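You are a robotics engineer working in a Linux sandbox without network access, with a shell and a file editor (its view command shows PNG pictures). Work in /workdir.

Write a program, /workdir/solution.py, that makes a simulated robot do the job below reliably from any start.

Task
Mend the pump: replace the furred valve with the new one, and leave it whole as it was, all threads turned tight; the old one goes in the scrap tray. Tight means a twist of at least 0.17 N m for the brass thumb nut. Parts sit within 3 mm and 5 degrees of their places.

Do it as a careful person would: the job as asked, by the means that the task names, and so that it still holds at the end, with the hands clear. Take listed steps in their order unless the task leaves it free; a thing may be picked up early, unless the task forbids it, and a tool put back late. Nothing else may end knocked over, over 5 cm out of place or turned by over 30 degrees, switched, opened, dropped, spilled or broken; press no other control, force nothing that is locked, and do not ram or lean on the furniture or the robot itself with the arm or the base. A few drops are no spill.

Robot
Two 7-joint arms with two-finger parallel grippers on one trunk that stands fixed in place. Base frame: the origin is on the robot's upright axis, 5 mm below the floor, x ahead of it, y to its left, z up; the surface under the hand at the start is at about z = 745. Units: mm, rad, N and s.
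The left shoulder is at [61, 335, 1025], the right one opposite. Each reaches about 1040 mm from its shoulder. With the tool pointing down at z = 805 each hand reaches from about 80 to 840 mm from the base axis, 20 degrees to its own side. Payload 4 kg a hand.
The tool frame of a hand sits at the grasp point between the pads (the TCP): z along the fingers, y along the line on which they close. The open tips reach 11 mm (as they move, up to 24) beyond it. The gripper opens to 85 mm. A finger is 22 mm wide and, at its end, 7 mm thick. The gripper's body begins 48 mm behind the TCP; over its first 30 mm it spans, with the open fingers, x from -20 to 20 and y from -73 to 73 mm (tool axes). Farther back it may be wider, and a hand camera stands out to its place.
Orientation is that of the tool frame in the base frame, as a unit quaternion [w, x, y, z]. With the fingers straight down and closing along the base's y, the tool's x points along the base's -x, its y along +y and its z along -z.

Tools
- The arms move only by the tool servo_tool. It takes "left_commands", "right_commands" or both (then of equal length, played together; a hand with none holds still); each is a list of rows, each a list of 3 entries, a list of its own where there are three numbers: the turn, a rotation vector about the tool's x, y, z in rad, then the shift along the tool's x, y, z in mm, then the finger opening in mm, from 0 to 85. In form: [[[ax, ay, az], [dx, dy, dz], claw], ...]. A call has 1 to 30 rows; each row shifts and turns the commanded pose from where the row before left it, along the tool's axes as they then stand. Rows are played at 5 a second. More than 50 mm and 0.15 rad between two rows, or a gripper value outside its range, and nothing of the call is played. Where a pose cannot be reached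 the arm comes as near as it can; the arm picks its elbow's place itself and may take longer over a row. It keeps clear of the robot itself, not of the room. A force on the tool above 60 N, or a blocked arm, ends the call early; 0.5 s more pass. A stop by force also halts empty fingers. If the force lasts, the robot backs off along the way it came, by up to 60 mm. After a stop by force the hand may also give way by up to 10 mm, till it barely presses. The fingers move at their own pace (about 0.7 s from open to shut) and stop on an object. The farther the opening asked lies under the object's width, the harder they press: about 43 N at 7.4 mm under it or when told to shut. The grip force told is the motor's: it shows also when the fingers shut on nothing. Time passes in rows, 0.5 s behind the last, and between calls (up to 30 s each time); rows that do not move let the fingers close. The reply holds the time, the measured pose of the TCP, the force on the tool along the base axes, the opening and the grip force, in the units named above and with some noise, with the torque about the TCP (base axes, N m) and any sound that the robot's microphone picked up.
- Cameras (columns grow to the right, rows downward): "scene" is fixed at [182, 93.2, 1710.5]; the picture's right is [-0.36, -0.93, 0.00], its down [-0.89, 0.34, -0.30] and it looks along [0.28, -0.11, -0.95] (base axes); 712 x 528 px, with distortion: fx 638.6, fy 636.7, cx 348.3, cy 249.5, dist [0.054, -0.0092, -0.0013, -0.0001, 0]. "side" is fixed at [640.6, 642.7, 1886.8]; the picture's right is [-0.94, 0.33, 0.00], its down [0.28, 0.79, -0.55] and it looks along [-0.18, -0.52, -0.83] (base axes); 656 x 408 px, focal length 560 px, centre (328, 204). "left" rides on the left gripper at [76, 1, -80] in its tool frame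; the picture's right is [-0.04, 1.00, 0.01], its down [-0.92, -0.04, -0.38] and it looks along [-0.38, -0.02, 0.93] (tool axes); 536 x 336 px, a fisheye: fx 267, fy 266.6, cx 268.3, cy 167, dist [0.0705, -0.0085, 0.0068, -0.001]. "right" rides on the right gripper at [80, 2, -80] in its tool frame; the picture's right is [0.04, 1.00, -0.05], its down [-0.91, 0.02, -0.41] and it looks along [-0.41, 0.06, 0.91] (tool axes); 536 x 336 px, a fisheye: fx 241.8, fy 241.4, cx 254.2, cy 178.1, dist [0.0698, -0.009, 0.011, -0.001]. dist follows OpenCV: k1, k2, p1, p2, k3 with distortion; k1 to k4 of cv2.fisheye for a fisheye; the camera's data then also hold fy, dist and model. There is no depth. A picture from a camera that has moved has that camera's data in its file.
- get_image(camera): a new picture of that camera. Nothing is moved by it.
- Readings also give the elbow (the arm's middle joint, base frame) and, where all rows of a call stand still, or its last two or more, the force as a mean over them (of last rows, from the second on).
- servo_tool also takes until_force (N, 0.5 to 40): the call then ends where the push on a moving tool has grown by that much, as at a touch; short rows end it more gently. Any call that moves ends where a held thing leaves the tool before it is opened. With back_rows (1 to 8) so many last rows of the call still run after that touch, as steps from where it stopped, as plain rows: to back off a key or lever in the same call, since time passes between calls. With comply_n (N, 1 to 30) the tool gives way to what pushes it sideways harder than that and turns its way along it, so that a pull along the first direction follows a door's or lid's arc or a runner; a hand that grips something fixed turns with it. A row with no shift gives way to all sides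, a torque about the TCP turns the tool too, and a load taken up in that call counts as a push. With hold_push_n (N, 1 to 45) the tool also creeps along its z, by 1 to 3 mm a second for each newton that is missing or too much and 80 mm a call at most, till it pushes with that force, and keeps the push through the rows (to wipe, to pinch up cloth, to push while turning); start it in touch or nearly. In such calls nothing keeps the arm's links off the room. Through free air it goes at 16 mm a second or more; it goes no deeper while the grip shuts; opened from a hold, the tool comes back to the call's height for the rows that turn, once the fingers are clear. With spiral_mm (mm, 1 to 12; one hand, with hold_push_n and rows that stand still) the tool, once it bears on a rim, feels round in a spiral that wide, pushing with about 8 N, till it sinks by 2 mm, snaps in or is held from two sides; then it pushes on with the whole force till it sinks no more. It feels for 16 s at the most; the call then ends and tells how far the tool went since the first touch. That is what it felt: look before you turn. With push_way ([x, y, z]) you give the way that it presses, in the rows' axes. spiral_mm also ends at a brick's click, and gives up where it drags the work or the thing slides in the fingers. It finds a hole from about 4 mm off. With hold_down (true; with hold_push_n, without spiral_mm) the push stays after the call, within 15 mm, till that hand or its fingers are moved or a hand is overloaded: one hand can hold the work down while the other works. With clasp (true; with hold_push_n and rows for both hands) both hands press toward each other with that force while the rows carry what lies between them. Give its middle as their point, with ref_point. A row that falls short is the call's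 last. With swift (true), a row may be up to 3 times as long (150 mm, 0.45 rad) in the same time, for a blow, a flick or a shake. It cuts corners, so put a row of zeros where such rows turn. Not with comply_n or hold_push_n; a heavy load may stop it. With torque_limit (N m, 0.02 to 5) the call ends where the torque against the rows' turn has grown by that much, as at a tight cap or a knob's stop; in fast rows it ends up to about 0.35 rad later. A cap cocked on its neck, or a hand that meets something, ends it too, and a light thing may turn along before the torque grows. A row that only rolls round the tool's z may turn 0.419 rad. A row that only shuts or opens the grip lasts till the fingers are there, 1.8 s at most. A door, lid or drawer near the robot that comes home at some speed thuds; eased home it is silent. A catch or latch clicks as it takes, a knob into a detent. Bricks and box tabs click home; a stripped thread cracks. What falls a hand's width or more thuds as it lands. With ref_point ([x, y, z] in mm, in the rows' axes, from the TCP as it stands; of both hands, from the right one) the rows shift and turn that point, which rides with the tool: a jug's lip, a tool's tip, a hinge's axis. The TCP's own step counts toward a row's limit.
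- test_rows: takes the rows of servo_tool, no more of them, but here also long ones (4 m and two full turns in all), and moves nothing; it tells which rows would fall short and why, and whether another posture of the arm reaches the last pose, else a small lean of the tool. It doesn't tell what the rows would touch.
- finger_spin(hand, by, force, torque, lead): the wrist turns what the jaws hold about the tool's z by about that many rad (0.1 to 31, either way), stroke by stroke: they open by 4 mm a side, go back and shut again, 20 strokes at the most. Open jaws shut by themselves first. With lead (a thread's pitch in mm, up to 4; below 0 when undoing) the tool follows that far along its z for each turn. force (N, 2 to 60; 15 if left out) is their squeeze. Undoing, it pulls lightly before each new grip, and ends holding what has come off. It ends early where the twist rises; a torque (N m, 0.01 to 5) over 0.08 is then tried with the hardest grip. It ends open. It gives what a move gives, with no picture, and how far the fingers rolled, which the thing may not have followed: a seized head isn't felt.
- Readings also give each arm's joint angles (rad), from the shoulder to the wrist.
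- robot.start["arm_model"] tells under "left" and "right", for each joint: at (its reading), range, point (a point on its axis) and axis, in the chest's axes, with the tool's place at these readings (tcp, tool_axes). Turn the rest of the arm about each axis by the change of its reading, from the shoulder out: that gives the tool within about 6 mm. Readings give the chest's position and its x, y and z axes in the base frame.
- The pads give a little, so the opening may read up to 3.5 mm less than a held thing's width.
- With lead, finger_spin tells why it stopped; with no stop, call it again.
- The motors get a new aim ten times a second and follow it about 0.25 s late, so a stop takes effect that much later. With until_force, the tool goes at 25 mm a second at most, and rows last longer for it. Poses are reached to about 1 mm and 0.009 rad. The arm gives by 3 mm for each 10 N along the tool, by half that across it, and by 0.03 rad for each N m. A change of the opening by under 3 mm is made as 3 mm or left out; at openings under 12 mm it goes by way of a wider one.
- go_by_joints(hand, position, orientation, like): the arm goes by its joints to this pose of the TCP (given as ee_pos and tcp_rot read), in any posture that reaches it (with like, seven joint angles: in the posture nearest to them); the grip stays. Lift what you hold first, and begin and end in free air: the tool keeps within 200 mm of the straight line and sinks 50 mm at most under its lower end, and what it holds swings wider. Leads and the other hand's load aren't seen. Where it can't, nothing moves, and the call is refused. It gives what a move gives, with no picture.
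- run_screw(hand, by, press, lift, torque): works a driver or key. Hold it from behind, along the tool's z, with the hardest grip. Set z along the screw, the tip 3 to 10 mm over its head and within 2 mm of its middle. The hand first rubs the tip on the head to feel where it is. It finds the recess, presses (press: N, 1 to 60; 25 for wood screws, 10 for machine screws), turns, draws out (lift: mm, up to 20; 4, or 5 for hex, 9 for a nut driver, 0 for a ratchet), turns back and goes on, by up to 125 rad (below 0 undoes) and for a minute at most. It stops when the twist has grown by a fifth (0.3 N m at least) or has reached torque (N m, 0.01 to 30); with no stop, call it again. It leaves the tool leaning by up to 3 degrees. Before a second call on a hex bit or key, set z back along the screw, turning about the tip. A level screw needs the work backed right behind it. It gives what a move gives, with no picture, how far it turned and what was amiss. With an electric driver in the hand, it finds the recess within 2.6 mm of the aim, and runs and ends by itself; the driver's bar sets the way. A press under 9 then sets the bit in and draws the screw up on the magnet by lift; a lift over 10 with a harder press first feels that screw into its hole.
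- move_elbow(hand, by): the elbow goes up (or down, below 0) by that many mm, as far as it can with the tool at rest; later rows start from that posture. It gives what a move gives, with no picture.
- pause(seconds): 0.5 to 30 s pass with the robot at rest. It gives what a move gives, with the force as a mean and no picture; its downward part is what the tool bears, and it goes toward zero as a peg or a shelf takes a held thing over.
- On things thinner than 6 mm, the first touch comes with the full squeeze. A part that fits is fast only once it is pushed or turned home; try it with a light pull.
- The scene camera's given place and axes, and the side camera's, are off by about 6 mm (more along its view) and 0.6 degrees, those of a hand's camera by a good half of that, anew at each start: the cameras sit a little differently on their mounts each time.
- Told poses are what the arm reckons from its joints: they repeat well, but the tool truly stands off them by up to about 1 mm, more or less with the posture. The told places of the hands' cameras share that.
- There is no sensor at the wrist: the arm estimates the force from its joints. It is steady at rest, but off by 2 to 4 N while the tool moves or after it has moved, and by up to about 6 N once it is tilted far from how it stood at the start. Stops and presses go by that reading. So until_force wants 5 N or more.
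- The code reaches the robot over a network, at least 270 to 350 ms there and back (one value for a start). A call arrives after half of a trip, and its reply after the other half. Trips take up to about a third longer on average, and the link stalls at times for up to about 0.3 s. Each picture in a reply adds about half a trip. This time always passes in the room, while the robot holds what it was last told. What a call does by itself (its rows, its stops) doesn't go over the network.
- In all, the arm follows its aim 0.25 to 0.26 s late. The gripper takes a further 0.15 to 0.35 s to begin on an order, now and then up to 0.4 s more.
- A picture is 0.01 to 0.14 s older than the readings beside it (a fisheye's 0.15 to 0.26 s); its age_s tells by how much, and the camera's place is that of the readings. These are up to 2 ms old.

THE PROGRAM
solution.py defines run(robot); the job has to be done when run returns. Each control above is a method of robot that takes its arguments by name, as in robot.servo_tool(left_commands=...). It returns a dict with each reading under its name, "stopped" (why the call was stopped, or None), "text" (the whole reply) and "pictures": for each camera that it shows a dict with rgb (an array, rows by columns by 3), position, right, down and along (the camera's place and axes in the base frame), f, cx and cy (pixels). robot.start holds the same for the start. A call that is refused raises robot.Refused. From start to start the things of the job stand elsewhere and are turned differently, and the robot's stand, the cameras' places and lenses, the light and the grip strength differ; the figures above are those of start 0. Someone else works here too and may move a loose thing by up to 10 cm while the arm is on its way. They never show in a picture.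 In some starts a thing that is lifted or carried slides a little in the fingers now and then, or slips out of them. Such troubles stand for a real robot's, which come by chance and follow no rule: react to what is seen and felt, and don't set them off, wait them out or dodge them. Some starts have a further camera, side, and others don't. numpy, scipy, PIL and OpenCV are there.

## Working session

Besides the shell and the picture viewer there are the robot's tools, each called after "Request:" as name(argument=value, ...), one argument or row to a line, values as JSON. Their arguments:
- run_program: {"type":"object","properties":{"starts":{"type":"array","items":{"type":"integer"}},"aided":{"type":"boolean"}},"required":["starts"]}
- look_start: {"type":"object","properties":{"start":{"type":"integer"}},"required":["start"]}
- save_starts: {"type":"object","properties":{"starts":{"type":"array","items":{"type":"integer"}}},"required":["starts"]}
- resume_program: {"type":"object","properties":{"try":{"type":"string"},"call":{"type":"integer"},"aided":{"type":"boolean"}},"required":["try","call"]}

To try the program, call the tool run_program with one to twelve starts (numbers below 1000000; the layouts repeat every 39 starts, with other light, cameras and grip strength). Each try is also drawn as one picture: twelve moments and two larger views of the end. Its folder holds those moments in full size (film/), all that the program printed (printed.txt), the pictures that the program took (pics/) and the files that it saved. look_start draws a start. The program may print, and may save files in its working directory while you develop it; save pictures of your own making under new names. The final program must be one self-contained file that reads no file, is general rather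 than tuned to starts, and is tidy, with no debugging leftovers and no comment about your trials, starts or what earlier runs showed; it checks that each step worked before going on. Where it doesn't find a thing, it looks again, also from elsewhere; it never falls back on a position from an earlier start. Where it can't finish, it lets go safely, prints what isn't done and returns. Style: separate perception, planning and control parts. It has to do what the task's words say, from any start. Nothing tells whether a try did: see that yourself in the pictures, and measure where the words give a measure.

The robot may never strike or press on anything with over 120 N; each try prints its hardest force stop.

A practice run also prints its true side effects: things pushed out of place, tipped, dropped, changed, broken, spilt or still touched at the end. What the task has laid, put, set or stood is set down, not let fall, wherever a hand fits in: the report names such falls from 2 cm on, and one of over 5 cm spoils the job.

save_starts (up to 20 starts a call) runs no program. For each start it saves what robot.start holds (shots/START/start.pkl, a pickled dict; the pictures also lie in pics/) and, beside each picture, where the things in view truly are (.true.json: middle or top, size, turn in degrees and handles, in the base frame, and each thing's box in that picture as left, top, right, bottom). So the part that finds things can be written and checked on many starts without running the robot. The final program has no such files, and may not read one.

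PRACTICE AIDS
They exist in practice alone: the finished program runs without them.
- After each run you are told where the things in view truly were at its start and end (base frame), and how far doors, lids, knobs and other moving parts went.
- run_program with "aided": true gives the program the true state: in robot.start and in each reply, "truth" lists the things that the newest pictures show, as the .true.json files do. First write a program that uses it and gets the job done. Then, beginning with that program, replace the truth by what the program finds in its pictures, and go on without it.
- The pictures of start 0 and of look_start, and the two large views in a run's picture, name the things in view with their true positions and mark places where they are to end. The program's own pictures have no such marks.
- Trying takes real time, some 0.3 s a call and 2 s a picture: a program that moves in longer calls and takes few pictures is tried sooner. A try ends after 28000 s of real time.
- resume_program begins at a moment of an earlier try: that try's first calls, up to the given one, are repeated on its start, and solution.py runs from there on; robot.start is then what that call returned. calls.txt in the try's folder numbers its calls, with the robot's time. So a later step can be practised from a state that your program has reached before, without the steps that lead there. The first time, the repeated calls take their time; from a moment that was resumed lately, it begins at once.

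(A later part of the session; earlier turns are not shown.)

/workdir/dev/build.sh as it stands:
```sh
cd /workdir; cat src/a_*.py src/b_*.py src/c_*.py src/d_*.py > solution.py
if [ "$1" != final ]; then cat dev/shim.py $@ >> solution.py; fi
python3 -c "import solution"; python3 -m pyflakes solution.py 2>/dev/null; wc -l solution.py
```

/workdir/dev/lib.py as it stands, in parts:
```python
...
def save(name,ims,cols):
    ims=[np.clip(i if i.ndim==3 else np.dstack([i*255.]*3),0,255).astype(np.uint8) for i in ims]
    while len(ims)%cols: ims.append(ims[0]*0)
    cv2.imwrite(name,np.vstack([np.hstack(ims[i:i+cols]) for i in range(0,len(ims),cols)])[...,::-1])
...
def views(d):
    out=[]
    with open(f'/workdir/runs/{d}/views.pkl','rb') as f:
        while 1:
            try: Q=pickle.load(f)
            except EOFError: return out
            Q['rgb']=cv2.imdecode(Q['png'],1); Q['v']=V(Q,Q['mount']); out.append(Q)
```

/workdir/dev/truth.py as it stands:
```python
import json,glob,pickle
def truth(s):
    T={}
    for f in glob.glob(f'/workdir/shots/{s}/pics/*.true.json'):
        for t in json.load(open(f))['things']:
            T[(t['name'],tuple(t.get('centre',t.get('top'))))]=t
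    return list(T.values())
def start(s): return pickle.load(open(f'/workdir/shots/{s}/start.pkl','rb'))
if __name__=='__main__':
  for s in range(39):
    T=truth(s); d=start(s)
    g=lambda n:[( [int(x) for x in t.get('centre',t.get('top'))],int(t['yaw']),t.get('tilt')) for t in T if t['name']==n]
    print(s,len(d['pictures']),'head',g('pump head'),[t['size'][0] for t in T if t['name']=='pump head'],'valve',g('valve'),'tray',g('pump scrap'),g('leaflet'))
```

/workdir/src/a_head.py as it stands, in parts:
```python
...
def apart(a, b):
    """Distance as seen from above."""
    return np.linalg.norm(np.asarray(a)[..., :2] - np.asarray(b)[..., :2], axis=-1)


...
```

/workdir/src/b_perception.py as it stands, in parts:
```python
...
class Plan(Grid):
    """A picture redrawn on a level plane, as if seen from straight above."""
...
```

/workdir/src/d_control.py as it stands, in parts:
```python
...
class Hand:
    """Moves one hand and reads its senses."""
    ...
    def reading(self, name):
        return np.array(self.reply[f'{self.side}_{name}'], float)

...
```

```bash
cd /workdir && for s in 28 36; do n=$(grep -n "slipped" runs/015_start$s/log.txt | head -1 | cut -d: -f1); sed -n "$((n-22)),$((n+26))p" runs/015_start$s/log.txt | cut -c1-175 | sed 's/  */ /g'; echo; done
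```

```text
 100 347.3 . l 4 [418.1 102.8 849.9] y-2 l0.2 F [-2.3 -0.1 -0.8] T 0.11 w 34.4 g 0.0
 100 347.3 < approach False
 101 348.8 . l 1 [418.3 102.9 850.3] y-2 l0.1 F [-2.6 0.1 -0.1] T 0.1 w 24.8 g 32.8
 101 348.8 > unscrew 2
 102 354.9 . l 17 [418.8 103.6 851.3] y-62 l0.0 F [ 1.1 1.5 -12.3] T -0.07 w 24.8 g 32.6
 103 361.9 . l 18 [419.2 102.6 852.4] y-3 l0.3 F [-0.6 -1.4 -0.3] T 0.03 w 24.8 g 32.9
 104 367.4 . l 17 [418.9 102.7 853.2] y-62 l0.2 F [ 0.8 -2.2 -12.8] T 0.0 w 24.8 g 32.6
 105 374.8 . l 18 [418.6 102.8 853.2] y-2 l0.2 F [-0.3 -1.9 0.2] T -0.02 w 24.8 g 32.7
 106 380.4 . l 17 [418.9 103.2 854.1] y-62 l0.2 F [ 2.3 0.3 -15.6] T -0.07 w 24.8 g 32.7
 107 387.3 . l 18 [418.7 102.7 855. ] y-2 l0.3 F [-2.3 -2.5 -0.7] T -0.07 w 24.8 g 33.0
 108 392.8 . l 17 [418.6 102.9 856. ] y-62 l0.2 F [ 1.3 -1.2 -12.2] T 0.0 w 24.8 g 32.9
 109 399.6 . l 18 [418.6 102.6 856.4] y-2 l0.2 F [-3.4 -0.5 0.9] T 0.04 w 24.5 g 33.2
 110 405.0 . l 17 [419. 103. 857.1] y-62 l0.1 F [ -0.1 -0.8 -13. ] T -0.05 w 24.5 g 33.2
 111 411.8 . l 18 [419. 102.7 857.7] y-2 l0.2 F [-0.1 -1.8 -0.7] T 0.0 w 24.5 g 32.8
 112 417.3 . l 17 [419.2 102.9 858.7] y-62 l0.3 F [ 0.1 -0.8 -14.1] T 0.0 w 24.5 g 33.4
 112 417.3 > approach [418.7 102.6 868.5] 12
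 113 418.6 . l 2 [418.8 103.3 864.7] y-62 l0.1 F [ -1.2 0. -23.9] T 0.01 w 23.9 g 32.9
 114 419.8 . l 2 [418.8 103.3 864.8] y-62 l0.1 F [ -2.4 0.1 -23.9] T 0.01 w 23.9 g 32.7
 114 419.8 < approach False
 114 419.8 > park
 114 419.8 > set_down [345.8 50. 739.1]
 115 421.0 . l 11 [419.7 103. 904.2] y-62 l0.4 F [-3.5 -0.2 -1.4] T -0.03 w 0.0 g 26.4 stopped in row 2 (left hand): the held thing left the tool; the commanded pose 
 115 421.0 ! set_down Trouble('the thumb nut slipped out of the fingers')
 115 421.0 ! park Trouble('the thumb nut slipped out of the fingers')
 115 421.0 > retrieve thumb nut
 115 421.0 > locate thumb nut
 116 423.0 . l 3 [419.5 103.1 909.8] y-62 l0.2 F [-2.1 -1.9 0.8] T -0.02 w 85.1 g 0.1
 117 423.0 PIC 18 search [('pump he', [449.0, 150.0, 857.0], -77.0, 0), ('brass t', [419.0, 103.0, 861.0], 73.0, 0)]
 117 423.0 > candidates thumb nut View
 117 423.0 < candidates [Pose([419.8 100. 848.3] yaw 0.0 tilt 0.0 s0.72) Pose([452.5 50.4 739.1] yaw 0.0 tilt 0.0 s0.54)]
 117 423.0 > measure thumb nut Pose([419.8 100. 848.3] yaw 0.0 tilt 0.0 s0.72)
 118 430.6 . l 30 [382.7 115.8 910.1] y88 l0.4 F [-2.7 -2.6 0.8] T -0.12 w 85.1 g 0.0
 119 432.1 . l 3 [378.7 117.9 910.7] y67 l0.3 F [-0.5 -0.9 -1.1] T -0.12 w 85.1 g 0.0
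 120 432.1 PIC 19 measure [('brass t', [419.0, 103.0, 861.0], 73.0, 0)]
 121 434.3 . l 3 [462.2 82.5 910.3] y67 l0.2 F [-2.1 0. -1.8] T -0.08 w 85.1 g 0.1
 122 434.3 PIC 20 measure [('brass t', [419.0, 103.0, 861.0], 73.0, 0)]
 122 434.3 fit thumb nut 2 rays d [-1.1 2.6 5.8] dyaw 0.0 [Pose([418.7 102.6 854. ] yaw 0.0 tilt 0.0 s0.00) 0.17]
 122 434.3 < measure Pose([418.7 102.6 854. ] yaw 0.0 tilt 0.0 s0.00)
 122 434.3 > put_aside thumb nut left
 122 434.3 > choose_spot thumb nut left
 123 437.0 . l 4 [345.9 49.7 910.7] y46 l0.0 F [ 0.4 -1.3 -0.6] T 0.01 w 85.1 g 0.1
 124 437.0 PIC 21 choose_spot []
 124 437.0 > locate thumb nut
 125 439.3 . l 3 [419. 101.9 910.3] y47 l0.2 F [-2. -1.4 -1.4] T -0.03 w 85.1 g 0.1
 126 439.3 PIC 22 search [('pump he', [449.0, 150.0, 857.0], -77.0, 0), ('brass t', [419.0, 103.0, 861.0], 73.0, 0)]
 126 439.3 > candidates thumb nut View
 126 439.3 < candidates [Pose([420.8 105. 848.3] yaw 0.0 tilt 0.0 s0.74) Pose([456.1 151.3 739.1] yaw 0.0 tilt 0.0 s0.66) Pose([461.8 200. 848.3] yaw 0.0 tilt 0.0 s0.4
 126 439.3 > measure thumb nut Pose([420.8 105. 848.3] yaw 0.0 tilt 0.0 s0.74)
 127 441.5 . l 3 [378.6 123. 910.4] y66 l0.1 F [-0.8 0. -0.4] T -0.04 w 85.1 g 0.0

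 102 361.2 . r 1 [621.6 -41. 847.2] y57 l0.2 F [-1.8 -0.1 1.5] T 0.06 w 24.1 g 42.5
 102 361.2 > unscrew 2
 103 367.6 . r 17 [621.7 -41.3 847.9] y-3 l0.1 F [ 0.1 1.3 -8.8] T -0.1 w 23.4 g 43.1
 104 375.2 . r 18 [621.7 -40.9 848.3] y57 l0.1 F [-1.5 0.3 -0.5] T -0.07 w 23.4 g 42.6
 105 381.1 . r 17 [621.8 -41.3 849.1] y-3 l0.0 F [ -0.7 0.9 -13.9] T -0.08 w 23.4 g 42.8
 106 388.4 . r 18 [621.6 -40.9 850.1] y57 l0.3 F [-0.5 -0.9 0.1] T 0.06 w 23.4 g 42.4
 107 394.4 . r 17 [621.7 -41.3 850.9] y-3 l0.2 F [ 0.8 0.3 -10. ] T 0.05 w 23.4 g 43.2
 108 401.6 . r 18 [621.4 -41. 851.2] y57 l0.2 F [1. 0.1 0.9] T -0.06 w 23.4 g 43.1
 109 407.7 . r 17 [621.7 -41.3 852. ] y-3 l0.2 F [ 0.1 1.7 -13.4] T -0.02 w 23.4 g 42.3
 110 415.2 . r 18 [621.4 -41. 853. ] y57 l0.3 F [ 0.7 -0.1 2. ] T -0.06 w 23.4 g 43.1
 111 421.2 . r 17 [621.5 -41.4 853.7] y-3 l0.2 F [ 0.4 0.3 -12.4] T -0.01 w 23.4 g 43.0
 112 428.6 . r 18 [621.3 -41.3 853.7] y57 l0.1 F [-1.2 0. -0.1] T -0.16 w 23.4 g 42.4
 113 434.6 . r 17 [621.5 -41.3 854.5] y-3 l0.1 F [ -0.2 -0.2 -11.3] T 0.0 w 23.4 g 42.4
 114 441.9 . r 18 [621.6 -40.9 855.4] y57 l0.3 F [-1.3 -1.2 1.4] T -0.06 w 23.4 g 43.1
 115 447.9 . r 17 [621.6 -41.1 856.2] y-3 l0.1 F [ -0.4 0.3 -14.4] T 0.02 w 23.4 g 43.0
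 115 447.9 > approach [621.4 -40.9 866.1] 12
 116 449.2 . r 2 [621.7 -41.1 856.2] y-3 l0.3 F [ 3.7 2. -19.4] T 0.05 w 23.4 g 42.7
 117 450.4 . r 2 [621.7 -41.1 856.2] y-3 l0.3 F [ 3.8 2.1 -19.6] T 0.01 w 23.4 g 43.0
 117 450.4 < approach False
 117 450.4 > park
 117 450.4 > set_down [ 495.5 -180.6 739.6]
 118 452.2 . r 14 [577.9 -90.1 909. ] y-6 l0.7 F [-1.1 -1.4 0.1] T -0.1 w 0.0 g 34.5 stopped in row 5 (right hand): the held thing left the tool; the commanded pose i
 118 452.2 ! set_down Trouble('the thumb nut slipped out of the fingers')
 118 452.2 ! park Trouble('the thumb nut slipped out of the fingers')
 118 452.2 > retrieve thumb nut
 118 452.2 > locate thumb nut
 119 453.8 . r 1 [577.8 -90.2 905.7] y-7 l0.3 F [ 0.8 -0.5 0.3] T 0.1 w 85.0 g 0.0
 120 453.8 PIC 18 search []
 120 453.8 > candidates thumb nut View
 120 453.8 < candidates [Pose([626.5 -39.6 845.2] yaw 0.0 tilt 0.0 s0.69) Pose([717. -5.1 739.6] yaw 0.0 tilt 0.0 s0.64)]
 120 453.8 > measure thumb nut Pose([626.5 -39.6 845.2] yaw 0.0 tilt 0.0 s0.69)
 121 461.3 . r 30 [587.8 -33.6 906.4] y142 l0.3 F [ 0.3 -0.1 -0.3] T 0.04 w 85.0 g 0.1
 122 464.8 . r 13 [592.5 -10.1 906.7] y50 l0.1 F [-0.3 0.8 0. ] T -0.18 w 85.0 g 0.0
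 123 464.8 PIC 19 measure [('brass t', [621.0, -41.0, 858.0], -169.0, 0)]
 124 466.9 . r 3 [661. -68.7 906.4] y50 l0.3 F [-1.8 0.9 0.2] T 0.03 w 85.0 g 0.2
 125 466.9 PIC 20 measure [('brass t', [621.0, -41.0, 858.0], -169.0, 0)]
 125 466.9 fit thumb nut 2 rays d [-4.9 -1.1 5.8] dyaw 0.0 [Pose([621.5 -40.8 851. ] yaw 0.0 tilt 0.0 s0.00) 0.27]
 125 466.9 < measure Pose([621.5 -40.8 851. ] yaw 0.0 tilt 0.0 s0.00)
 125 466.9 > put_aside thumb nut right
 125 466.9 > choose_spot thumb nut right
 126 469.6 . r 6 [ 494.5 -181. 906.6] y47 l0.1 F [ 0.1 0.4 -0.6] T -0.04 w 85.0 g 0.1
 127 469.6 PIC 21 choose_spot []
 127 469.6 > locate thumb nut
 128 472.4 . r 6 [621.1 -40.7 904.8] y49 l0.5 F [ 0.7 -0.8 -0.5] T 0.02 w 85.0 g 0.0
 129 472.4 PIC 22 search [('pump he', [665.0, -8.0, 854.0], -97.0, 0), ('brass t', [621.0, -41.0, 858.0], -169.0, 0)]
 129 472.4 > candidates thumb nut View
 129 472.4 < candidates [Pose([623.5 -38.6 845.2] yaw 0.0 tilt 0.0 s0.70) Pose([658.7 7.3 739.6] yaw 0.0 tilt 0.0 s0.66) Pose([542.7 141.3 739.6] yaw 0.0 tilt 0.0 s0.4
 129 472.4 > measure thumb nut Pose([623.5 -38.6 845.2] yaw 0.0 tilt 0.0 s0.70)
 130 474.3 . r 2 [589. -9.1 906.2] y50 l0.3 F [-0.3 -1.3 2.5] T 0.07 w 85.0 g 0.1
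```

```bash
cd /workdir && for s in 13; do n=$(grep -n "nothing was felt" runs/015_start$s/log.txt | head -1 | cut -d: -f1); sed -n "$((n-16)),$((n+14))p" runs/015_start$s/log.txt | cut -c1-175 | sed 's/  */ /g'; echo; done
```

```text
 155 501.4 . r 4 [541.1 29. 754.2] y-116 l0.2 F [ 0.7 -0.7 0.3] T 0.11 w 28.3 g 0.1
 155 501.4 < approach False
 156 503.1 . r 1 [541.2 29.1 754.4] y-116 l0.1 F [ 0.9 -0.9 0.5] T 0.11 w 14.1 g 41.4
 157 504.3 . r 2 [541.5 29.7 758.9] y-116 l0.1 F [ 0.7 -1.3 0.1] T -0.1 w 14.1 g 42.0
 157 504.3 > insert 86.00 6.00 12
 158 507.9 . r 14 [657. -76.2 858.2] y-141 l0.2 F [-0.3 1.2 -1.3] T -0.03 w 14.1 g 41.8
 158 507.9 > pose_in_hand
 159 507.9 PIC 28 pose_in_hand [('valve', [657.0, -76.0, 856.0], -51.0, 0)]
 159 507.9 fit new valve 2 rays d [-0.1 -0. -0.3] dyaw 0.7 [Pose([656.9 -76.2 843.4] yaw -20.3 tilt 1.1 s0.00) 0.16]
 159 507.9 < pose_in_hand Pose([656.9 -76.2 843.4] yaw -20.3 tilt 1.1 s0.00)
 160 509.4 . r 1 [657.7 -75.4 858.2] y-142 l0.2 F [ 0.1 1.3 -1.5] T -0.02 w 14.1 g 41.7
 160 509.4 > feel 842.87 3 12
 160 509.4 > approach [657.6 -75.3 834.9] 1.50 12 11
 161 513.5 . r 16 [657.2 -75.8 842.7] y-142 l0.1 F [-2.5 -2.3 9.3] T 0.16 w 14.1 g 42.3
 162 514.7 . r 2 [657.3 -75.8 842.7] y-142 l0.2 F [-2.7 -2.3 8.9] T 0.12 w 14.1 g 41.3
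 162 514.7 < approach False
 162 514.7 ! feel Trouble('nothing was felt under the hand')
 162 514.7 ! insert Trouble('nothing was felt under the hand')
 162 514.7 > park
 162 514.7 > set_down [541.7 29.9 740. ]
 163 518.5 . r 15 [541.4 30.9 783.9] y-142 l0.3 F [ 0. -0.2 -0.8] T 0.2 w 14.1 g 41.4
 164 519.7 . r 2 [541.4 30.6 784.2] y-142 l0.3 F [ 0. -0.2 -1. ] T 0.2 w 14.1 g 42.5
 164 519.7 > approach [541.7 29.9 765.5]
 165 521.5 . r 5 [542. 29.2 764.6] y-142 l0.2 F [ 0.2 -0.5 -1.2] T 0.19 w 14.1 g 42.3
 165 521.5 < approach False
 165 521.5 > feel 754.47 5
 165 521.5 > approach [541.7 29.9 744.5] 1.50 5.00 15
 166 524.6 . r 14 [542.1 30.7 754.7] y-142 l0.1 F [ 0.9 -0.6 -0.1] T 0.12 w 14.1 g 42.1 stopped in row 11 (right hand): the force on the tool changed by as much as 
 166 524.6 < approach True
 166 524.6 < feel 0.23
 167 526.0 . r 1 [542.1 30.7 754.8] y-142 l0.1 F [ 1. -0.4 -0.5] T 0.12 w 24.4 g 0.1
```

```bash
cd /workdir && for s in 1 3 13 20 28 36; do echo "== $s"; awk '/> unscrew/{f=1; printf "\n"} /> approach/{if(f) printf " goal %s", $7; f=0} f&&/ \. /{gsub(/[][]/," "); printf "%s(%s) ", $8, $14}' runs/015_start$s/log.txt; echo; done; sed -n 103,106p runs/015_start36/calls.txt | cut -c1-900
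```

```text
== 1

848.8(-12.5) 850.(-0.2) 850.2(-13.7) 851.(-1.2) 851.2(-11.6) 852.1(-0.5) 852.5(-13.9) 854.3(-1.8) 854.6(-13.8) 855.3(-1.4) 855.9(-10.5) 856.8(0.) 863.3(-0.3)  goal 867.1]
849.4(-13.1) 849.1(-0.9) 849.9(-15.5) 850.8(-1.) 850.9(-15.3) 852.2(-1.4) 852.7(-14.3) 853.7(-1.1) 854.(-15.5) 855.2(-0.4) 855.7(-15.4) 856.5(0.) 862.4(-2.)  goal 867.1]
850.8(-11.7) 851.3(-0.1) 851.5(-14.9) 852.3(-0.3) 852.7(-11.9) 853.8(0.6) 854.(-11.5) 855.5(-1.) 855.8(-12.) 856.5(-0.7) 863.(-2.)  goal 867.2]
== 3

854.5(-5.1) 851.8(0.2) 855.2(-3.2) 853.9(0.5) 857.5(-2.8)  goal 866.3]
853.2(-6.1) 851.4(-0.2) 855.4(-6.2)  goal 864.9]
851.2(-8.) 849.7(-0.7) 853.6(-5.4)  goal 863.2]
== 13

851.1(-10.8) 851.3(-2.6) 852.1(-11.5) 852.9(-1.9) 853.7(-12.3) 854.5(0.8) 855.2(-11.1) 855.8(-0.1) 856.5(-7.1) 857.2(-1.1) 863.5(-0.8)  goal 868.6]
851.3(-15.4) 852.3(-0.1) 853.1(-12.5) 853.1(-0.6) 854.1(-11.1) 854.8(-1.8) 855.5(-10.8) 855.8(0.3) 856.7(-13.1) 857.8(0.5) 863.7(-1.2)  goal 868.6]
852.2(-9.9) 852.4(-0.7) 852.8(-11.8) 853.5(1.3) 854.6(-8.2) 854.8(-2.) 855.6(-10.2) 856.5(0.2) 862.7(-1.6)  goal -125.4
== 20

845.8(-8.3) 845.7(-1.5) 846.4(-7.5) 847.6(-2.1) 848.4(-6.9) 849.5(0.1) 850.3(-8.) 850.4(-0.7) 851.2(-8.1) 851.4(-0.4) 857.7(-2.6)  goal 862.1]
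843.5(-12.7) 843.7(-1.5) 844.7(-9.9) 845.(-0.9) 846.(-7.8) 846.7(0.) 847.7(-9.7) 848.8(-0.5) 849.7(-10.1) 849.4(-1.) 850.3(-9.8) 850.7(-1.4) 856.9(-0.1)  goal 862.
846.(-6.5) 846.9(1.3) 847.9(-6.3) 848.3(0.8) 849.(-7.3) 849.(-1.7) 850.1(-7.2) 850.5(-0.6) 857.6(-0.6)  goal 862.2]
== 28

850.1(-15.3) 850.4(1.) 851.3(-14.7) 851.7(-0.5) 852.6(-15.6) 853.1(0.2) 854.1(-17.8) 854.6(0.4) 855.5(-12.1) 856.1(0.6) 857.2(-14.2) 858.4(1.3) 859.2(-11.4)  goal 868.7]
852.7(-16.1) 853.(0.8) 853.9(-15.1) 854.2(0.6) 855.3(-13.1) 856.(-0.6) 856.8(-13.2) 857.2(-1.1) 858.1(-14.8) 858.4(0.4) 865.(-1.3)  goal 869.7]
851.3(-12.3) 852.4(-0.3) 853.2(-12.8) 853.2(0.2) 854.1(-15.6) 855.(-0.7) 856.(-12.2) 856.4(0.9) 857.1(-13.) 857.7(-0.7) 858.7(-14.1)  goal 868.5]
== 36

850.(-5.8) 850.5(0.2) 851.4(-5.8) 851.3(0.6) 852.1(-7.7) 852.7(1.2) 853.2(-6.7) 855.4(1.4) 855.8(-6.1) 855.7(0.1) 862.5(-2.1)  goal 867.
849.6(-10.) 849.2(0.5) 850.1(-8.9) 850.6(1.4) 851.6(-10.) 852.9(-0.4) 853.6(-12.3) 853.9(1.4) 854.8(-12.5) 855.3(-0.4) 856.1(-11.4) 856.3(-0.4) 863.2(-1.4)  goal 867.3]
847.9(-8.8) 848.3(-0.5) 849.1(-13.9) 850.1(0.1) 850.9(-10.) 851.2(0.9) 852.(-13.4) 853.(2.) 853.7(-12.4) 853.7(-0.1) 854.5(-11.3) 855.4(1.4) 856.2(-14.4)  goal 866.1]
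103 367.6 s servo_tool
104 375.2 s servo_tool
105 381.1 s servo_tool
106 388.4 s servo_tool
```

```bash
cd /workdir && for s in 13 20; do n=$(grep -n "not to be seen" runs/015_start$s/log.txt | head -1 | cut -d: -f1); m=$(head -$n runs/015_start$s/log.txt | grep -n "> locate" | tail -1 | cut -d: -f1);  sed -n "$((m-2)),$((m+30))p" runs/015_start$s/log.txt | cut -c1-175 | sed 's/  */ /g'; echo; done
```

```text
 261 780.4 > attempt free_hand fit_nut{'index': 1}
 261 780.4 > fetch thumb nut [608.8 -64.5 863.2]
 261 780.4 > locate thumb nut
 262 783.4 . r 9 [ 535.7 -135.4 909.8] y-113 l0.3 F [-0.4 0.6 -0.5] T -0.05 w 85.3 g 0.2
 263 783.4 PIC 51 search [('brass t', [535.0, -134.0, 748.0], -50.0, 0)]
 263 783.4 > candidates thumb nut View
 263 783.4 < candidates [Pose([ 535.5 -134.2 740. ] yaw 0.0 tilt 0.0 s0.63)]
 263 783.4 > measure thumb nut Pose([ 535.5 -134.2 740. ] yaw 0.0 tilt 0.0 s0.63)
 264 790.7 . r 29 [ 503.9 -102.2 910.2] y45 l0.1 F [ 0.8 -0.6 -2. ] T -0.07 w 85.3 g 0.0
 265 790.7 PIC 52 measure [('brass t', [535.0, -134.0, 748.0], -50.0, 0)]
 266 792.9 . r 4 [ 535.1 -134.8 970.4] y68 l0.2 F [ 0.5 0.1 -0.2] T 0.0 w 85.3 g 0.1
 267 792.9 PIC 53 search [('brass t', [535.0, -134.0, 748.0], -50.0, 0)]
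 267 792.9 > candidates thumb nut View
 267 792.9 < candidates []
 268 797.0 . r 13 [ 535.4 -134.8 969.4] y158 l0.3 F [-1. 0. 0.4] T -0.05 w 85.3 g 0.0
 269 797.0 PIC 54 search [('brass t', [535.0, -134.0, 748.0], -50.0, 0)]
 269 797.0 > candidates thumb nut View
 269 797.0 < candidates [Pose([ 535.7 -133.6 740. ] yaw 0.0 tilt 0.0 s0.48)]
 269 797.0 > measure thumb nut Pose([ 535.7 -133.6 740. ] yaw 0.0 tilt 0.0 s0.48)
 270 801.6 . r 16 [ 504.1 -101.3 909.5] y45 l0.1 F [ 1. -1.6 0.6] T 0.26 w 85.3 g 0.0
 271 801.6 PIC 55 measure [('brass t', [535.0, -134.0, 748.0], -50.0, 0)]
 272 808.7 . r 29 [ 536.3 -134.8 970.9] y-113 l0.0 F [ 0.1 0.1 -0.5] T -0.02 w 85.3 g 0.0
 273 808.7 PIC 56 search [('brass t', [535.0, -134.0, 748.0], -50.0, 0)]
 273 808.7 > candidates thumb nut View
 273 808.7 < candidates [Pose([ 535.4 -133.6 740. ] yaw 0.0 tilt 0.0 s0.53)]
 274 812.8 . r 13 [ 536.1 -135.1 970.9] y-23 l0.0 F [ 0.9 -0.5 -0.1] T -0.02 w 85.3 g 0.0
 275 812.8 PIC 57 search [('brass t', [535.0, -134.0, 748.0], -50.0, 0)]
 275 812.8 > candidates thumb nut View
 275 812.8 < candidates []
 276 815.0 . r 4 [436.6 -75.9 970.4] y-11 l0.5 F [-0.5 -0.1 -0.4] T -0.05 w 85.3 g 0.1
 277 815.0 PIC 58 search []
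 277 815.0 > candidates thumb nut View
 277 815.0 < candidates [Pose([ 535.7 -133.1 740. ] yaw 0.0 tilt 0.0 s0.49)]

 279 790.2 > attempt free_hand fit_nut{'index': 0}
 279 790.2 > fetch thumb nut [706.1 23.2 856.7]
 279 790.2 > locate thumb nut
 280 792.5 . l 6 [722.1 118.2 903. ] y34 l0.3 F [ 0.1 0.4 -0.8] T 0.06 w 85.2 g 0.1
 281 792.5 PIC 56 search [('brass t', [722.0, 118.0, 741.0], -151.0, 0)]
 281 792.5 > candidates thumb nut View
 281 792.5 < candidates [Pose([722.6 117.5 732.9] yaw 0.0 tilt 0.0 s0.57)]
 281 792.5 > measure thumb nut Pose([722.6 117.5 732.9] yaw 0.0 tilt 0.0 s0.57)
 282 800.3 . l 30 [763.7 99.1 902.2] y-115 l7.0 F [-1.4 -0.7 0.4] T 0.07 w 85.2 g 0.1
 283 800.3 PIC 57 measure [('brass t', [722.0, 118.0, 741.0], -151.0, 0)]
 284 803.5 . l 8 [722.2 117.4 962.5] y-63 l2.9 F [-0.7 -0.7 -0.5] T 0.16 w 85.2 g 0.1
 285 803.5 PIC 58 search [('brass t', [722.0, 118.0, 741.0], -151.0, 0)]
 285 803.5 > candidates thumb nut View
 285 803.5 < candidates []
 286 807.5 . l 13 [722.5 117.6 962.6] y-153 l3.0 F [0.3 0.6 0.8] T -0.01 w 85.2 g 0.2
 287 807.5 PIC 59 search [('brass t', [722.0, 118.0, 741.0], -151.0, 0)]
 287 807.5 > candidates thumb nut View
 287 807.5 < candidates []
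 288 811.7 . l 13 [722.2 117.8 962.3] y117 l3.0 F [-0.8 -0.4 -1.2] T 0.08 w 85.2 g 0.1
 289 811.7 PIC 60 search [('brass t', [722.0, 118.0, 741.0], -151.0, 0)]
 289 811.7 > candidates thumb nut View
 289 811.7 < candidates []
 290 815.9 . l 13 [721.7 117.6 962.4] y28 l2.6 F [-0.7 0.7 -1.1] T -0.05 w 85.2 g 0.1
 291 815.9 PIC 61 search [('brass t', [722.0, 118.0, 741.0], -151.0, 0)]
 291 815.9 > candidates thumb nut View
 291 815.9 < candidates [Pose([722.9 118.3 732.9] yaw 0.0 tilt 0.0 s0.41)]
 291 815.9 > measure thumb nut Pose([722.9 118.3 732.9] yaw 0.0 tilt 0.0 s0.41)
 292 823.6 . l 30 [762.1 99.5 903.7] y-122 l6.6 F [-0.9 -0.1 -1.7] T -0.05 w 85.2 g 0.0
 293 824.7 . l 1 [763.4 99.3 902.5] y-115 l6.9 F [-0.7 0.1 -1.1] T 0.19 w 85.2 g 0.0
 294 824.7 PIC 62 measure [('brass t', [722.0, 118.0, 741.0], -151.0, 0)]
 295 828.0 . l 9 [775. 186.2 963.2] y-57 l8.8 F [-1.2 0.1 -1. ] T 0.0 w 85.2 g 0.0
 296 828.0 PIC 63 search []
 296 828.0 > candidates thumb nut View
```

```bash
cd /workdir && awk '/> unscrew/{f=1} f' runs/015_start3/log.txt | cut -c1-150 | sed 's/  */ /g' | sed -n 1,42p; cd dev; python3 - <<'EOF'
from lib import *
ims=[]
for d,idx in (('015_start13',[51,52,53]),('015_start20',[56,57,58])):
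    Vs=views(d)
    for i in idx: ims.append(Vs[i]['rgb'])
save('a.png',ims,3)
EOF
```

```text
 48 114.8 > unscrew 0
 49 120.7 . l 17 [593. 91.5 854.5] y-54 l0.3 F [ 3.4 -0.9 -5.1] T 0.09 w 23.4 g 41.0
 50 128.0 . l 18 [591.7 91.7 851.8] y6 l0.1 F [ 0.6 -1.8 0.2] T 0.03 w 23.4 g 42.3
 51 133.8 . l 17 [592.7 92.1 855.2] y-54 l0.3 F [ 3.7 0.2 -3.2] T 0.15 w 23.4 g 41.8
 52 141.0 . l 18 [592.5 91.8 853.9] y6 l0.4 F [ 0.4 -1.5 0.5] T -0.1 w 23.4 g 41.9
 53 146.7 . l 17 [593.2 90.9 857.5] y-54 l0.4 F [ 2.6 -2.4 -2.8] T -0.03 w 23.4 g 42.0
 53 146.7 > approach [591.9 92.7 866.3] 12
 54 148.2 . l 2 [593.3 91. 857.5] y-54 l0.2 F [ 2.2 -1.7 0.3] T 0.0 w 23.1 g 42.6 stopped in row 2 (left hand): the force on the tool chan
 55 149.6 . l 2 [593.2 91.1 857.5] y-54 l0.2 F [ 2.9 -2. -0.3] T -0.05 w 23.1 g 41.9 stopped in row 2 (left hand): the force on the tool ch
 55 149.6 < approach True
 56 156.7 . l 18 [592.5 91.9 853.3] y6 l0.4 F [ 1. -0.2 -0.7] T -0.02 w 23.1 g 41.8
 57 162.5 . l 17 [593.1 91. 857. ] y-54 l0.3 F [ 4. -2.2 -5.5] T 0.02 w 23.1 g 42.3
 58 169.9 . l 18 [592.2 91.9 855.1] y6 l0.4 F [ 1.6 -2.3 1.3] T 0.05 w 23.1 g 41.5
 59 175.7 . l 17 [593.1 91.3 858.8] y-54 l0.3 F [ 3.7 -0.6 -2.8] T 0.18 w 23.1 g 41.9
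 59 175.7 > approach [591.9 92.7 868. ] 12
 60 177.1 . l 2 [593.1 91.3 858.8] y-54 l0.3 F [3.1 0.5 0.3] T 0.21 w 23.1 g 41.7 stopped in row 2 (left hand): the force on the tool change
 61 178.6 . l 2 [593.1 91.3 858.8] y-54 l0.3 F [3.7 0.2 0. ] T 0.2 w 23.1 g 41.6 stopped in row 2 (left hand): the force on the tool changed
 61 178.6 < approach True
 62 185.9 . l 18 [591.9 91.9 855.5] y6 l0.3 F [-0.6 -1. -0.4] T 0.02 w 23.1 g 42.2
 63 191.7 . l 17 [591.5 92.5 861.1] y-54 l0.2 F [ 0.5 0. -1. ] T 0.13 w 23.1 g 42.0
 63 191.7 > approach [591.9 92.7 868.8] 12
 64 192.9 . l 2 [591.3 92.8 870.1] y-54 l0.1 F [ 0.7 0.2 -1.2] T -0.06 w 23.1 g 41.0
 64 192.9 < approach False
 64 192.9 > park
 64 192.9 > set_down [534.1 224. 740.9]
 65 196.4 . l 13 [533.8 223.9 778.3] y-54 l0.2 F [-0.4 -0.2 0.5] T 0.1 w 23.1 g 41.8
 65 196.4 > approach [534.1 224. 753.9]
 66 198.2 . l 5 [533.8 224.3 753.9] y-54 l0.2 F [ 0.5 0.2 -1.3] T 0.12 w 23.1 g 41.7
 66 198.2 < approach False
 66 198.2 > feel 742.91 5
 66 198.2 > approach [534.1 224. 732.9] 1.50 5.00 15
 67 200.4 . l 14 [534.5 224.1 748. ] y-54 l0.3 F [ 0.7 0.9 -0.2] T 0.09 w 23.1 g 42.3 stopped in row 7 (left hand): the force on the tool 
 67 200.4 < approach True
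 67 200.4 < feel 5.09
 68 201.8 . l 1 [534.5 224.1 748. ] y-54 l0.3 F [ 0.7 0.9 -0.4] T 0.09 w 33.2 g 0.0
 68 201.8 < set_down True
 68 201.8 > retrieve thumb nut
 68 201.8 < attempt True
 68 201.8 > attempt free_hand remove_nut{'index': 1}
 68 201.8 > choose_spot thumb nut
 69 205.1 . l 10 [460.3 194.2 907.3] y-52 l0.2 F [ 0.5 0.6 -0.3] T 0.12 w 85.0 g 0.0
 70 205.1 PIC 16 choose_spot []
```

View /workdir/dev/a.png

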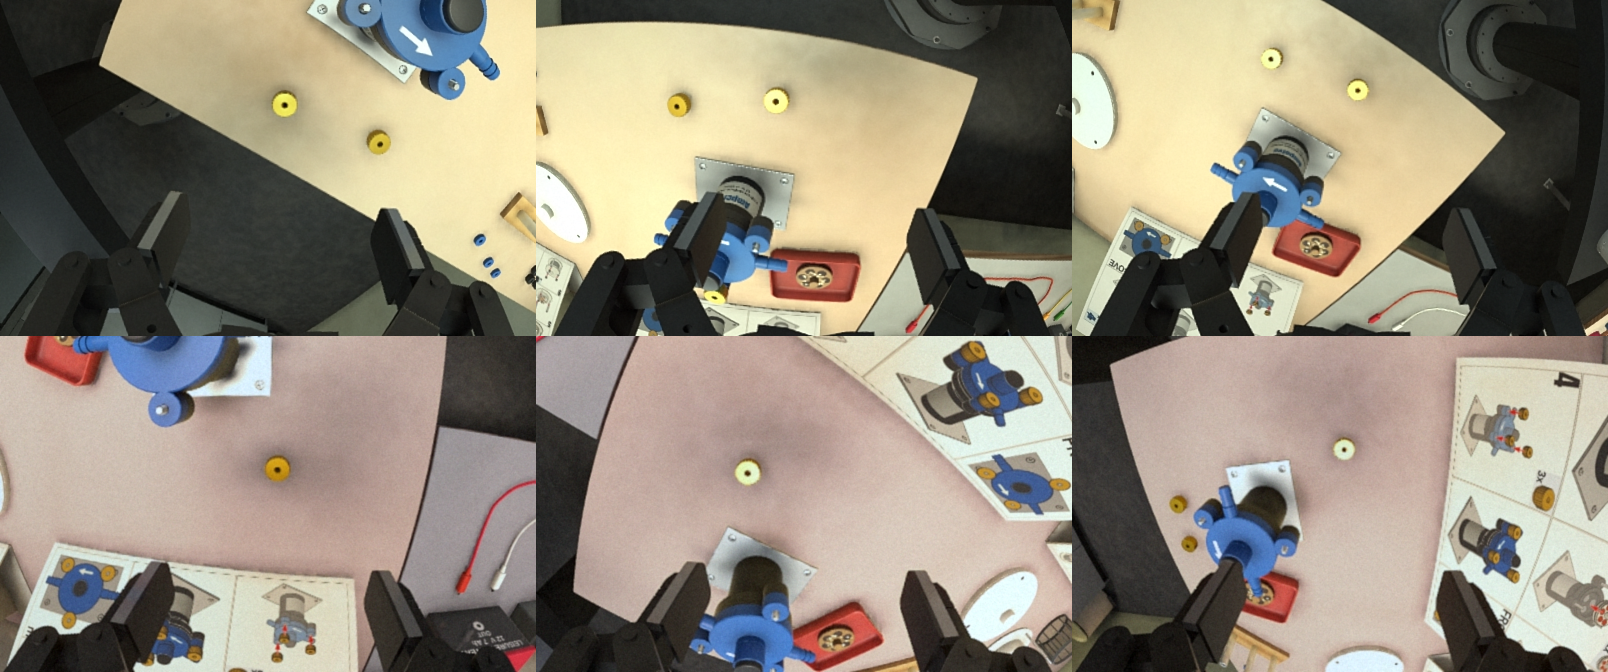

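```bash
cd /workdir && for s in 1 3 13 20 28 36; do echo "== $s" $(grep "< feel" runs/015_start$s/log.txt | awk '{printf "%s ", $NF}'); done; n=$(grep -n "missed" runs/015_start3/log.txt | head -1 | cut -d: -f1); sed -n "$((n-16)),$((n+4))p" runs/015_start3/log.txt | cut -c1-175 | sed 's/  */ /g'; grep -n -A6 "> feel" runs/015_start3/log.txt | head -30 | cut -c1-150 | sed 's/  */ /g'
```

```text
== 1 2.16 -0.89 -0.76 3.29 3.29 3.29 -0.33 -0.36 0.28 -0.04 0.10 -0.78 -2.91 -0.97 -3.01 -0.98 -2.71
== 3 -2.65 0.16 -0.96 5.09 4.69 4.39 1.14 0.82 -1.09 -1.31 -0.10 -1.11 -2.84 -1.91 -3.24 -2.00 -3.14
== 13 1.36 -0.27 -0.19 2.84 3.54 1.94 0.07 0.85 0.23 0.02 0.02 -0.20 0.20 -2.22 -2.84
== 20 -2.23 -0.21 -0.41 5.35 2.85 3.65 0.66 -0.19 -0.20 -0.39 -0.21 -0.20 -0.31 -0.04 0.80
== 28 1.29 0.50 0.47 0.23 2.43
== 36 -2.70 0.00 -0.04 2.49 5.59
 164 501.4 PIC 25 measure [('valve', [652.0, 82.0, 753.0], 160.0, 0)]
 165 503.2 . l 3 [653.5 128.8 907.2] y178 l0.3 F [0.4 0.2 1.1] T 0.05 w 85.0 g 0.2
 166 503.2 PIC 26 measure [('valve', [652.0, 82.0, 753.0], 160.0, 0)]
 166 503.2 fit new valve 12 rays d [ 0.2 -0.7 1.3] dyaw 0.5 [Pose([652.8 83.7 742.2] yaw 10.4 tilt 3.6 s0.00) 0.36]
 166 503.2 < measure Pose([652.8 83.7 742.2] yaw 10.4 tilt 3.6 s0.00)
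 166 503.2 > pick_up new valve 3.32 0.00
 167 506.1 . l 7 [653. 83.9 809.8] y-170 l0.1 F [-0.3 0.3 0.4] T 0.08 w 28.0 g 0.1
 168 506.1 PIC 27 pick_up [('valve', [652.0, 82.0, 753.0], 160.0, 0)]
 168 506.1 fit new valve 5 rays d [-0.8 -0.2 -0.1] dyaw 0.2 [Pose([652. 83.6 740.8] yaw 10.6 tilt 1.5 s0.00) 0.24]
 169 507.9 . l 3 [652.6 83.4 771.9] y-170 l0.1 F [-0.2 0.9 0.5] T 0.27 w 28.0 g 0.0
 169 507.9 > approach [652. 83.6 754.6]
 170 509.5 . l 4 [652.1 83.6 754.1] y-170 l0.1 F [0.1 0.7 0.4] T 0.16 w 28.0 g 0.0
 170 509.5 < approach False
 171 510.9 . l 1 [652.2 83.5 754.5] y-170 l0.1 F [0.1 0.7 0.4] T 0.15 w 0.0 g 32.8
 172 512.2 . l 1 [652.2 83.5 754.5] y-170 l0.1 F [0.1 0.6 0.4] T 0.16 w 28.0 g 0.0
 173 513.4 . l 2 [651.8 83.5 759.7] y-170 l0.1 F [ 0.1 0.5 -0.3] T -0.11 w 28.0 g 0.0
 173 513.4 ! pick_up Trouble('the fingers missed the new valve')
 173 513.4 ! fetch Trouble('the fingers missed the new valve')
 173 513.4 > fetch new valve [544.1 88. 877.6] 0.10
 173 513.4 > locate new valve
 174 516.4 . l 7 [652. 83.3 907.9] y-170 l0.4 F [ 0.6 1.5 -0.6] T 0.06 w 84.7 g 0.1
24: 18 33.0 > feel 865.25 12
25- 18 33.0 > approach [511. 122.8 848.2] 1.50 5.00 29
26- 19 36.7 . l 22 [511.2 122.8 862.6] y-58 l0.1 F [-1.5 0.5 1.3] T -0.02 w 0.0 g 33.8 stopped in row 14 (left hand): the force on the too
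27- 19 36.7 < approach True
28- 19 36.7 < feel -2.65
29- 20 39.0 . l 7 [544.2 87.7 885.3] y-58 l0.2 F [-0.5 -0.2 0.5] T -0.01 w 0.0 g 33.7
30: 20 39.0 > feel 877.44 4
31- 20 39.0 > approach [544.1 88. 868.4] 1.50 5.00 13
32- 21 41.6 . l 12 [544.2 88. 877.6] y-58 l0.1 F [-1.1 0.1 1. ] T 0.23 w 0.0 g 34.0 stopped in row 9 (left hand): the force on the tool 
33- 21 41.6 < approach True
34- 21 41.6 < feel 0.16
35- 22 48.8 . l 30 [458.6 44. 907. ] y105 l0.4 F [1. 0.5 0.2] T 0.08 w 0.0 g 34.1
36- 23 53.6 . l 19 [424.2 25.5 751.9] y28 l0.1 F [ 0.1 0.5 -0.3] T -0.1 w 0.0 g 33.5
37: 23 53.6 > feel 741.86 6
38- 23 53.6 > approach [424.1 26. 730.9] 1.50 5.00 17
39- 24 56.2 . l 14 [424.8 25.9 740.9] y28 l0.2 F [0.6 0.7 1.1] T 0.06 w 0.0 g 33.8 stopped in row 9 (left hand): the force on the tool chan
40- 24 56.2 < approach True
41- 24 56.2 < feel -0.96
42- 24 56.2 > take_stock [View View View View]
43- 24 56.2 < attempt True
--
109: 66 198.2 > feel 742.91 5
110- 66 198.2 > approach [534.1 224. 732.9] 1.50 5.00 15
111- 67 200.4 . l 14 [534.5 224.1 748. ] y-54 l0.3 F [ 0.7 0.9 -0.2] T 0.09 w 23.1 g 42.3 stopped in row 7 (left hand): the force on the t
112- 67 200.4 < approach True
113- 67 200.4 < feel 5.09
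114- 68 201.8 . l 1 [534.5 224.1 748. ] y-54 l0.3 F [ 0.7 0.9 -0.4] T 0.09 w 33.2 g 0.0
115- 68 201.8 < set_down True
--
163: 94 302.2 > feel 742.91 5
```

```bash
cd /workdir && awk '/> unscrew/{f=1} f' runs/015_start1/log.txt | cut -c1-110 | sed 's/  */ /g' | sed -n 13,42p; n=$(grep -n "missed" runs/015_start3/log.txt | head -1 | cut -d: -f1); sed -n "$((n+5)),$((n+8))p" runs/015_start3/log.txt | cut -c1-175 | sed 's/  */ /g'; cd dev; python3 - <<'EOF'
from lib import *
ims=[]
for d,idx,P in (('015_start13',[51,52,53],[535.3,-134.2,754.5]),('015_start20',[56,57,58],[722.4,117.8,747.5])):
    Vs=views(d)
    for i in idx:
        p=Plan(Vs[i]['v'],np.array(P),25,0.2); ims.append(p.rgb); D=apart(p.points,P)
        print(d,i,[np.median(p.rgb[abs(D-r)<0.8],0) for r in (0.5,7,20)])
save('a.png',ims,6)
EOF
```

```text
 59 192.2 . l 18 [464.2 37.2 856.8] y-6 l0.4 F [-0.5 -1.1 0. ] T 0.11 w 23.6 g 40.0
 60 197.8 . l 17 [464.1 37.5 863.3] y-66 l0.3 F [ 1.3 0.3 -0.3] T 0.04 w 23.6 g 39.8
 60 197.8 > approach [463.9 37.9 867.1] 12
 61 199.0 . l 2 [463.8 37.9 871. ] y-66 l0.2 F [ 0.7 -0.2 -1.4] T -0.18 w 23.6 g 39.9
 62 200.2 . l 2 [463.8 37.9 870.8] y-66 l0.3 F [ 0.6 -0.2 -1.4] T -0.18 w 23.6 g 39.6
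 62 200.2 < approach False
 62 200.2 > park
 62 200.2 > set_down [503.4 139. 739.5]
 63 203.4 . l 12 [502.6 138.6 780.3] y-66 l0.2 F [-0.2 -0.9 -2.2] T 0.21 w 23.6 g 40.0
 64 204.7 . l 2 [502.6 138.5 780.8] y-66 l0.2 F [-0.2 -0.8 -2.1] T 0.16 w 23.6 g 40.0
 64 204.7 > approach [503.4 139. 752.5]
 65 206.6 . l 5 [503.2 139.1 755.1] y-66 l0.2 F [-1.2 0.3 -2. ] T 0.33 w 23.6 g 39.7
 66 207.8 . l 2 [503.2 139.1 754.9] y-66 l0.2 F [-1.2 0.4 -2. ] T 0.33 w 23.6 g 40.0
 66 207.8 < approach False
 66 207.8 > feel 741.51 5
 66 207.8 > approach [503.4 139. 731.5] 1.50 5.00 15
 67 210.5 . l 14 [503.2 138.6 744.8] y-66 l0.2 F [-0.3 0.4 -1.4] T 0.21 w 23.6 g 40.0 stopped in r
 67 210.5 < approach True
 67 210.5 < feel 3.29
 68 211.9 . l 1 [503.3 138.6 744.8] y-66 l0.2 F [-0.2 0.2 -1.6] T 0.22 w 33.7 g 0.0
 68 211.9 < set_down True
 68 211.9 > retrieve thumb nut
 68 211.9 < attempt True
 68 211.9 > attempt free_hand remove_nut{'index': 1}
 68 211.9 > choose_spot thumb nut
 69 215.5 . l 13 [320.5 132.5 906.1] y-60 l0.3 F [ 1. 0.6 -1.3] T 0.09 w 85.1 g 0.1
 70 215.5 PIC 16 choose_spot []
 70 215.5 > take_hold_of_nut 1 -2.62
 70 215.5 > take_hold thumb nut -0.15
 71 223.0 . l 30 [363. 90.9 906.2] y90 l0.1 F [-0.8 0.3 -0.5] T 0.14 w 33.7 g 0.0
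 175 516.4 PIC 28 search []
 175 516.4 > candidates new valve View
 175 516.4 < candidates [Pose([712.9 35.4 740.9] yaw 14.8 tilt 0.0 s0.37)]
 175 516.4 > measure new valve Pose([712.9 35.4 740.9] yaw 14.8 tilt 0.0 s0.37)
015_start13 51 [array([23.93, 12.82,  0.  ], dtype=float32), array([238.67, 231.66,  88.87], dtype=float32), array([167.29, 158.38, 124.53], dtype=float32)]
015_start13 52 [array([68.04, 42.53,  2.73], dtype=float32), array([254.75, 254.74, 166.33], dtype=float32), array([222.87, 207.77, 165.48], dtype=float32)]
015_start13 53 [array([66.43, 44.63,  0.  ], dtype=float32), array([251.81, 254.81, 150.35], dtype=float32), array([197.38, 181.17, 141.32], dtype=float32)]
015_start20 56 [array([46.96, 26.5 ,  0.  ], dtype=float32), array([199.7 , 148.24,  18.66], dtype=float32), array([149.39, 128.53, 122.01], dtype=float32)]
015_start20 57 [array([75.45, 50.95, 13.84], dtype=float32), array([227.1 , 247.01, 190.32], dtype=float32), array([166.42, 144.13, 138.01], dtype=float32)]
015_start20 58 [array([73.84, 52.22, 16.3 ], dtype=float32), array([220.42, 238.93, 204.61], dtype=float32), array([171.87, 146.44, 139.68], dtype=float32)]
```

```bash
cd /workdir && cat > dev/x1.py <<'EOF'
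def _run(robot):
    h=Hand(robot,'left')
    def go(tag,rows):
        a,R=h.tip,h.axes
        h.reply=robot.servo_tool(left_commands=rows)
        print(tag,np.round(h.tip,1),'d',np.round(h.tip-a,2).tolist(),'rot',np.round(Rotation.from_matrix(R.T@h.axes).as_rotvec(),4).tolist(),'F',h.reading('ft_force'),'w',h.width,[t['centre'] for t in robot.get_image(camera='left').get('truth') if t['name'] in('brass thumb nut','pump head')] if tag[0]=='n' else '')
    Z=[0.,0.,0.]
    go('n still',[[Z,Z,0]])
    go('n pull',[[Z,[0,0,-5],0],[Z,Z,0]])
    go('n back',[[Z,[0,0,5],0],[Z,Z,0]])
    go('n turn',[[[0,0,-0.374],[0,0,-0.06],0]]*14)
    go('n pull',[[Z,[0,0,-5],0],[Z,Z,0]])
    go('n back',[[Z,[0,0,5],0],[Z,Z,0]])
    go('open',[[Z,Z,40],[Z,[0,0,-40],40],[Z,[0,0,-30],40]]+[[[0,0,0.4],Z,40]]*7+[[[0,0,0.18],Z,40]])
    print(np.degrees(h.yaw))
    for sh in ([0,0,-0.049],[0,0,-0.051],[0,0,-0.149],[0,0,0.151],[0.06,0,0],[0.145,0,0],[0.16,0,0],[-0.22,0,0]):
        go('s'+str(sh),[[Z,[10,10,10],40]]+[[Z,sh,40]]*28+[[Z,[-10,-10,-10],40]])
    for t in (0.0004,0.0006,0.004,-0.006):
        go('t'+str(t),[[[0,0,.1],Z,40]]+[[[0,0,t],Z,40]]*28+[[[0,0,-.1],Z,40]])
EOF
sh dev/build.sh dev/x1.py
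```

```text
1633 solution.py
```

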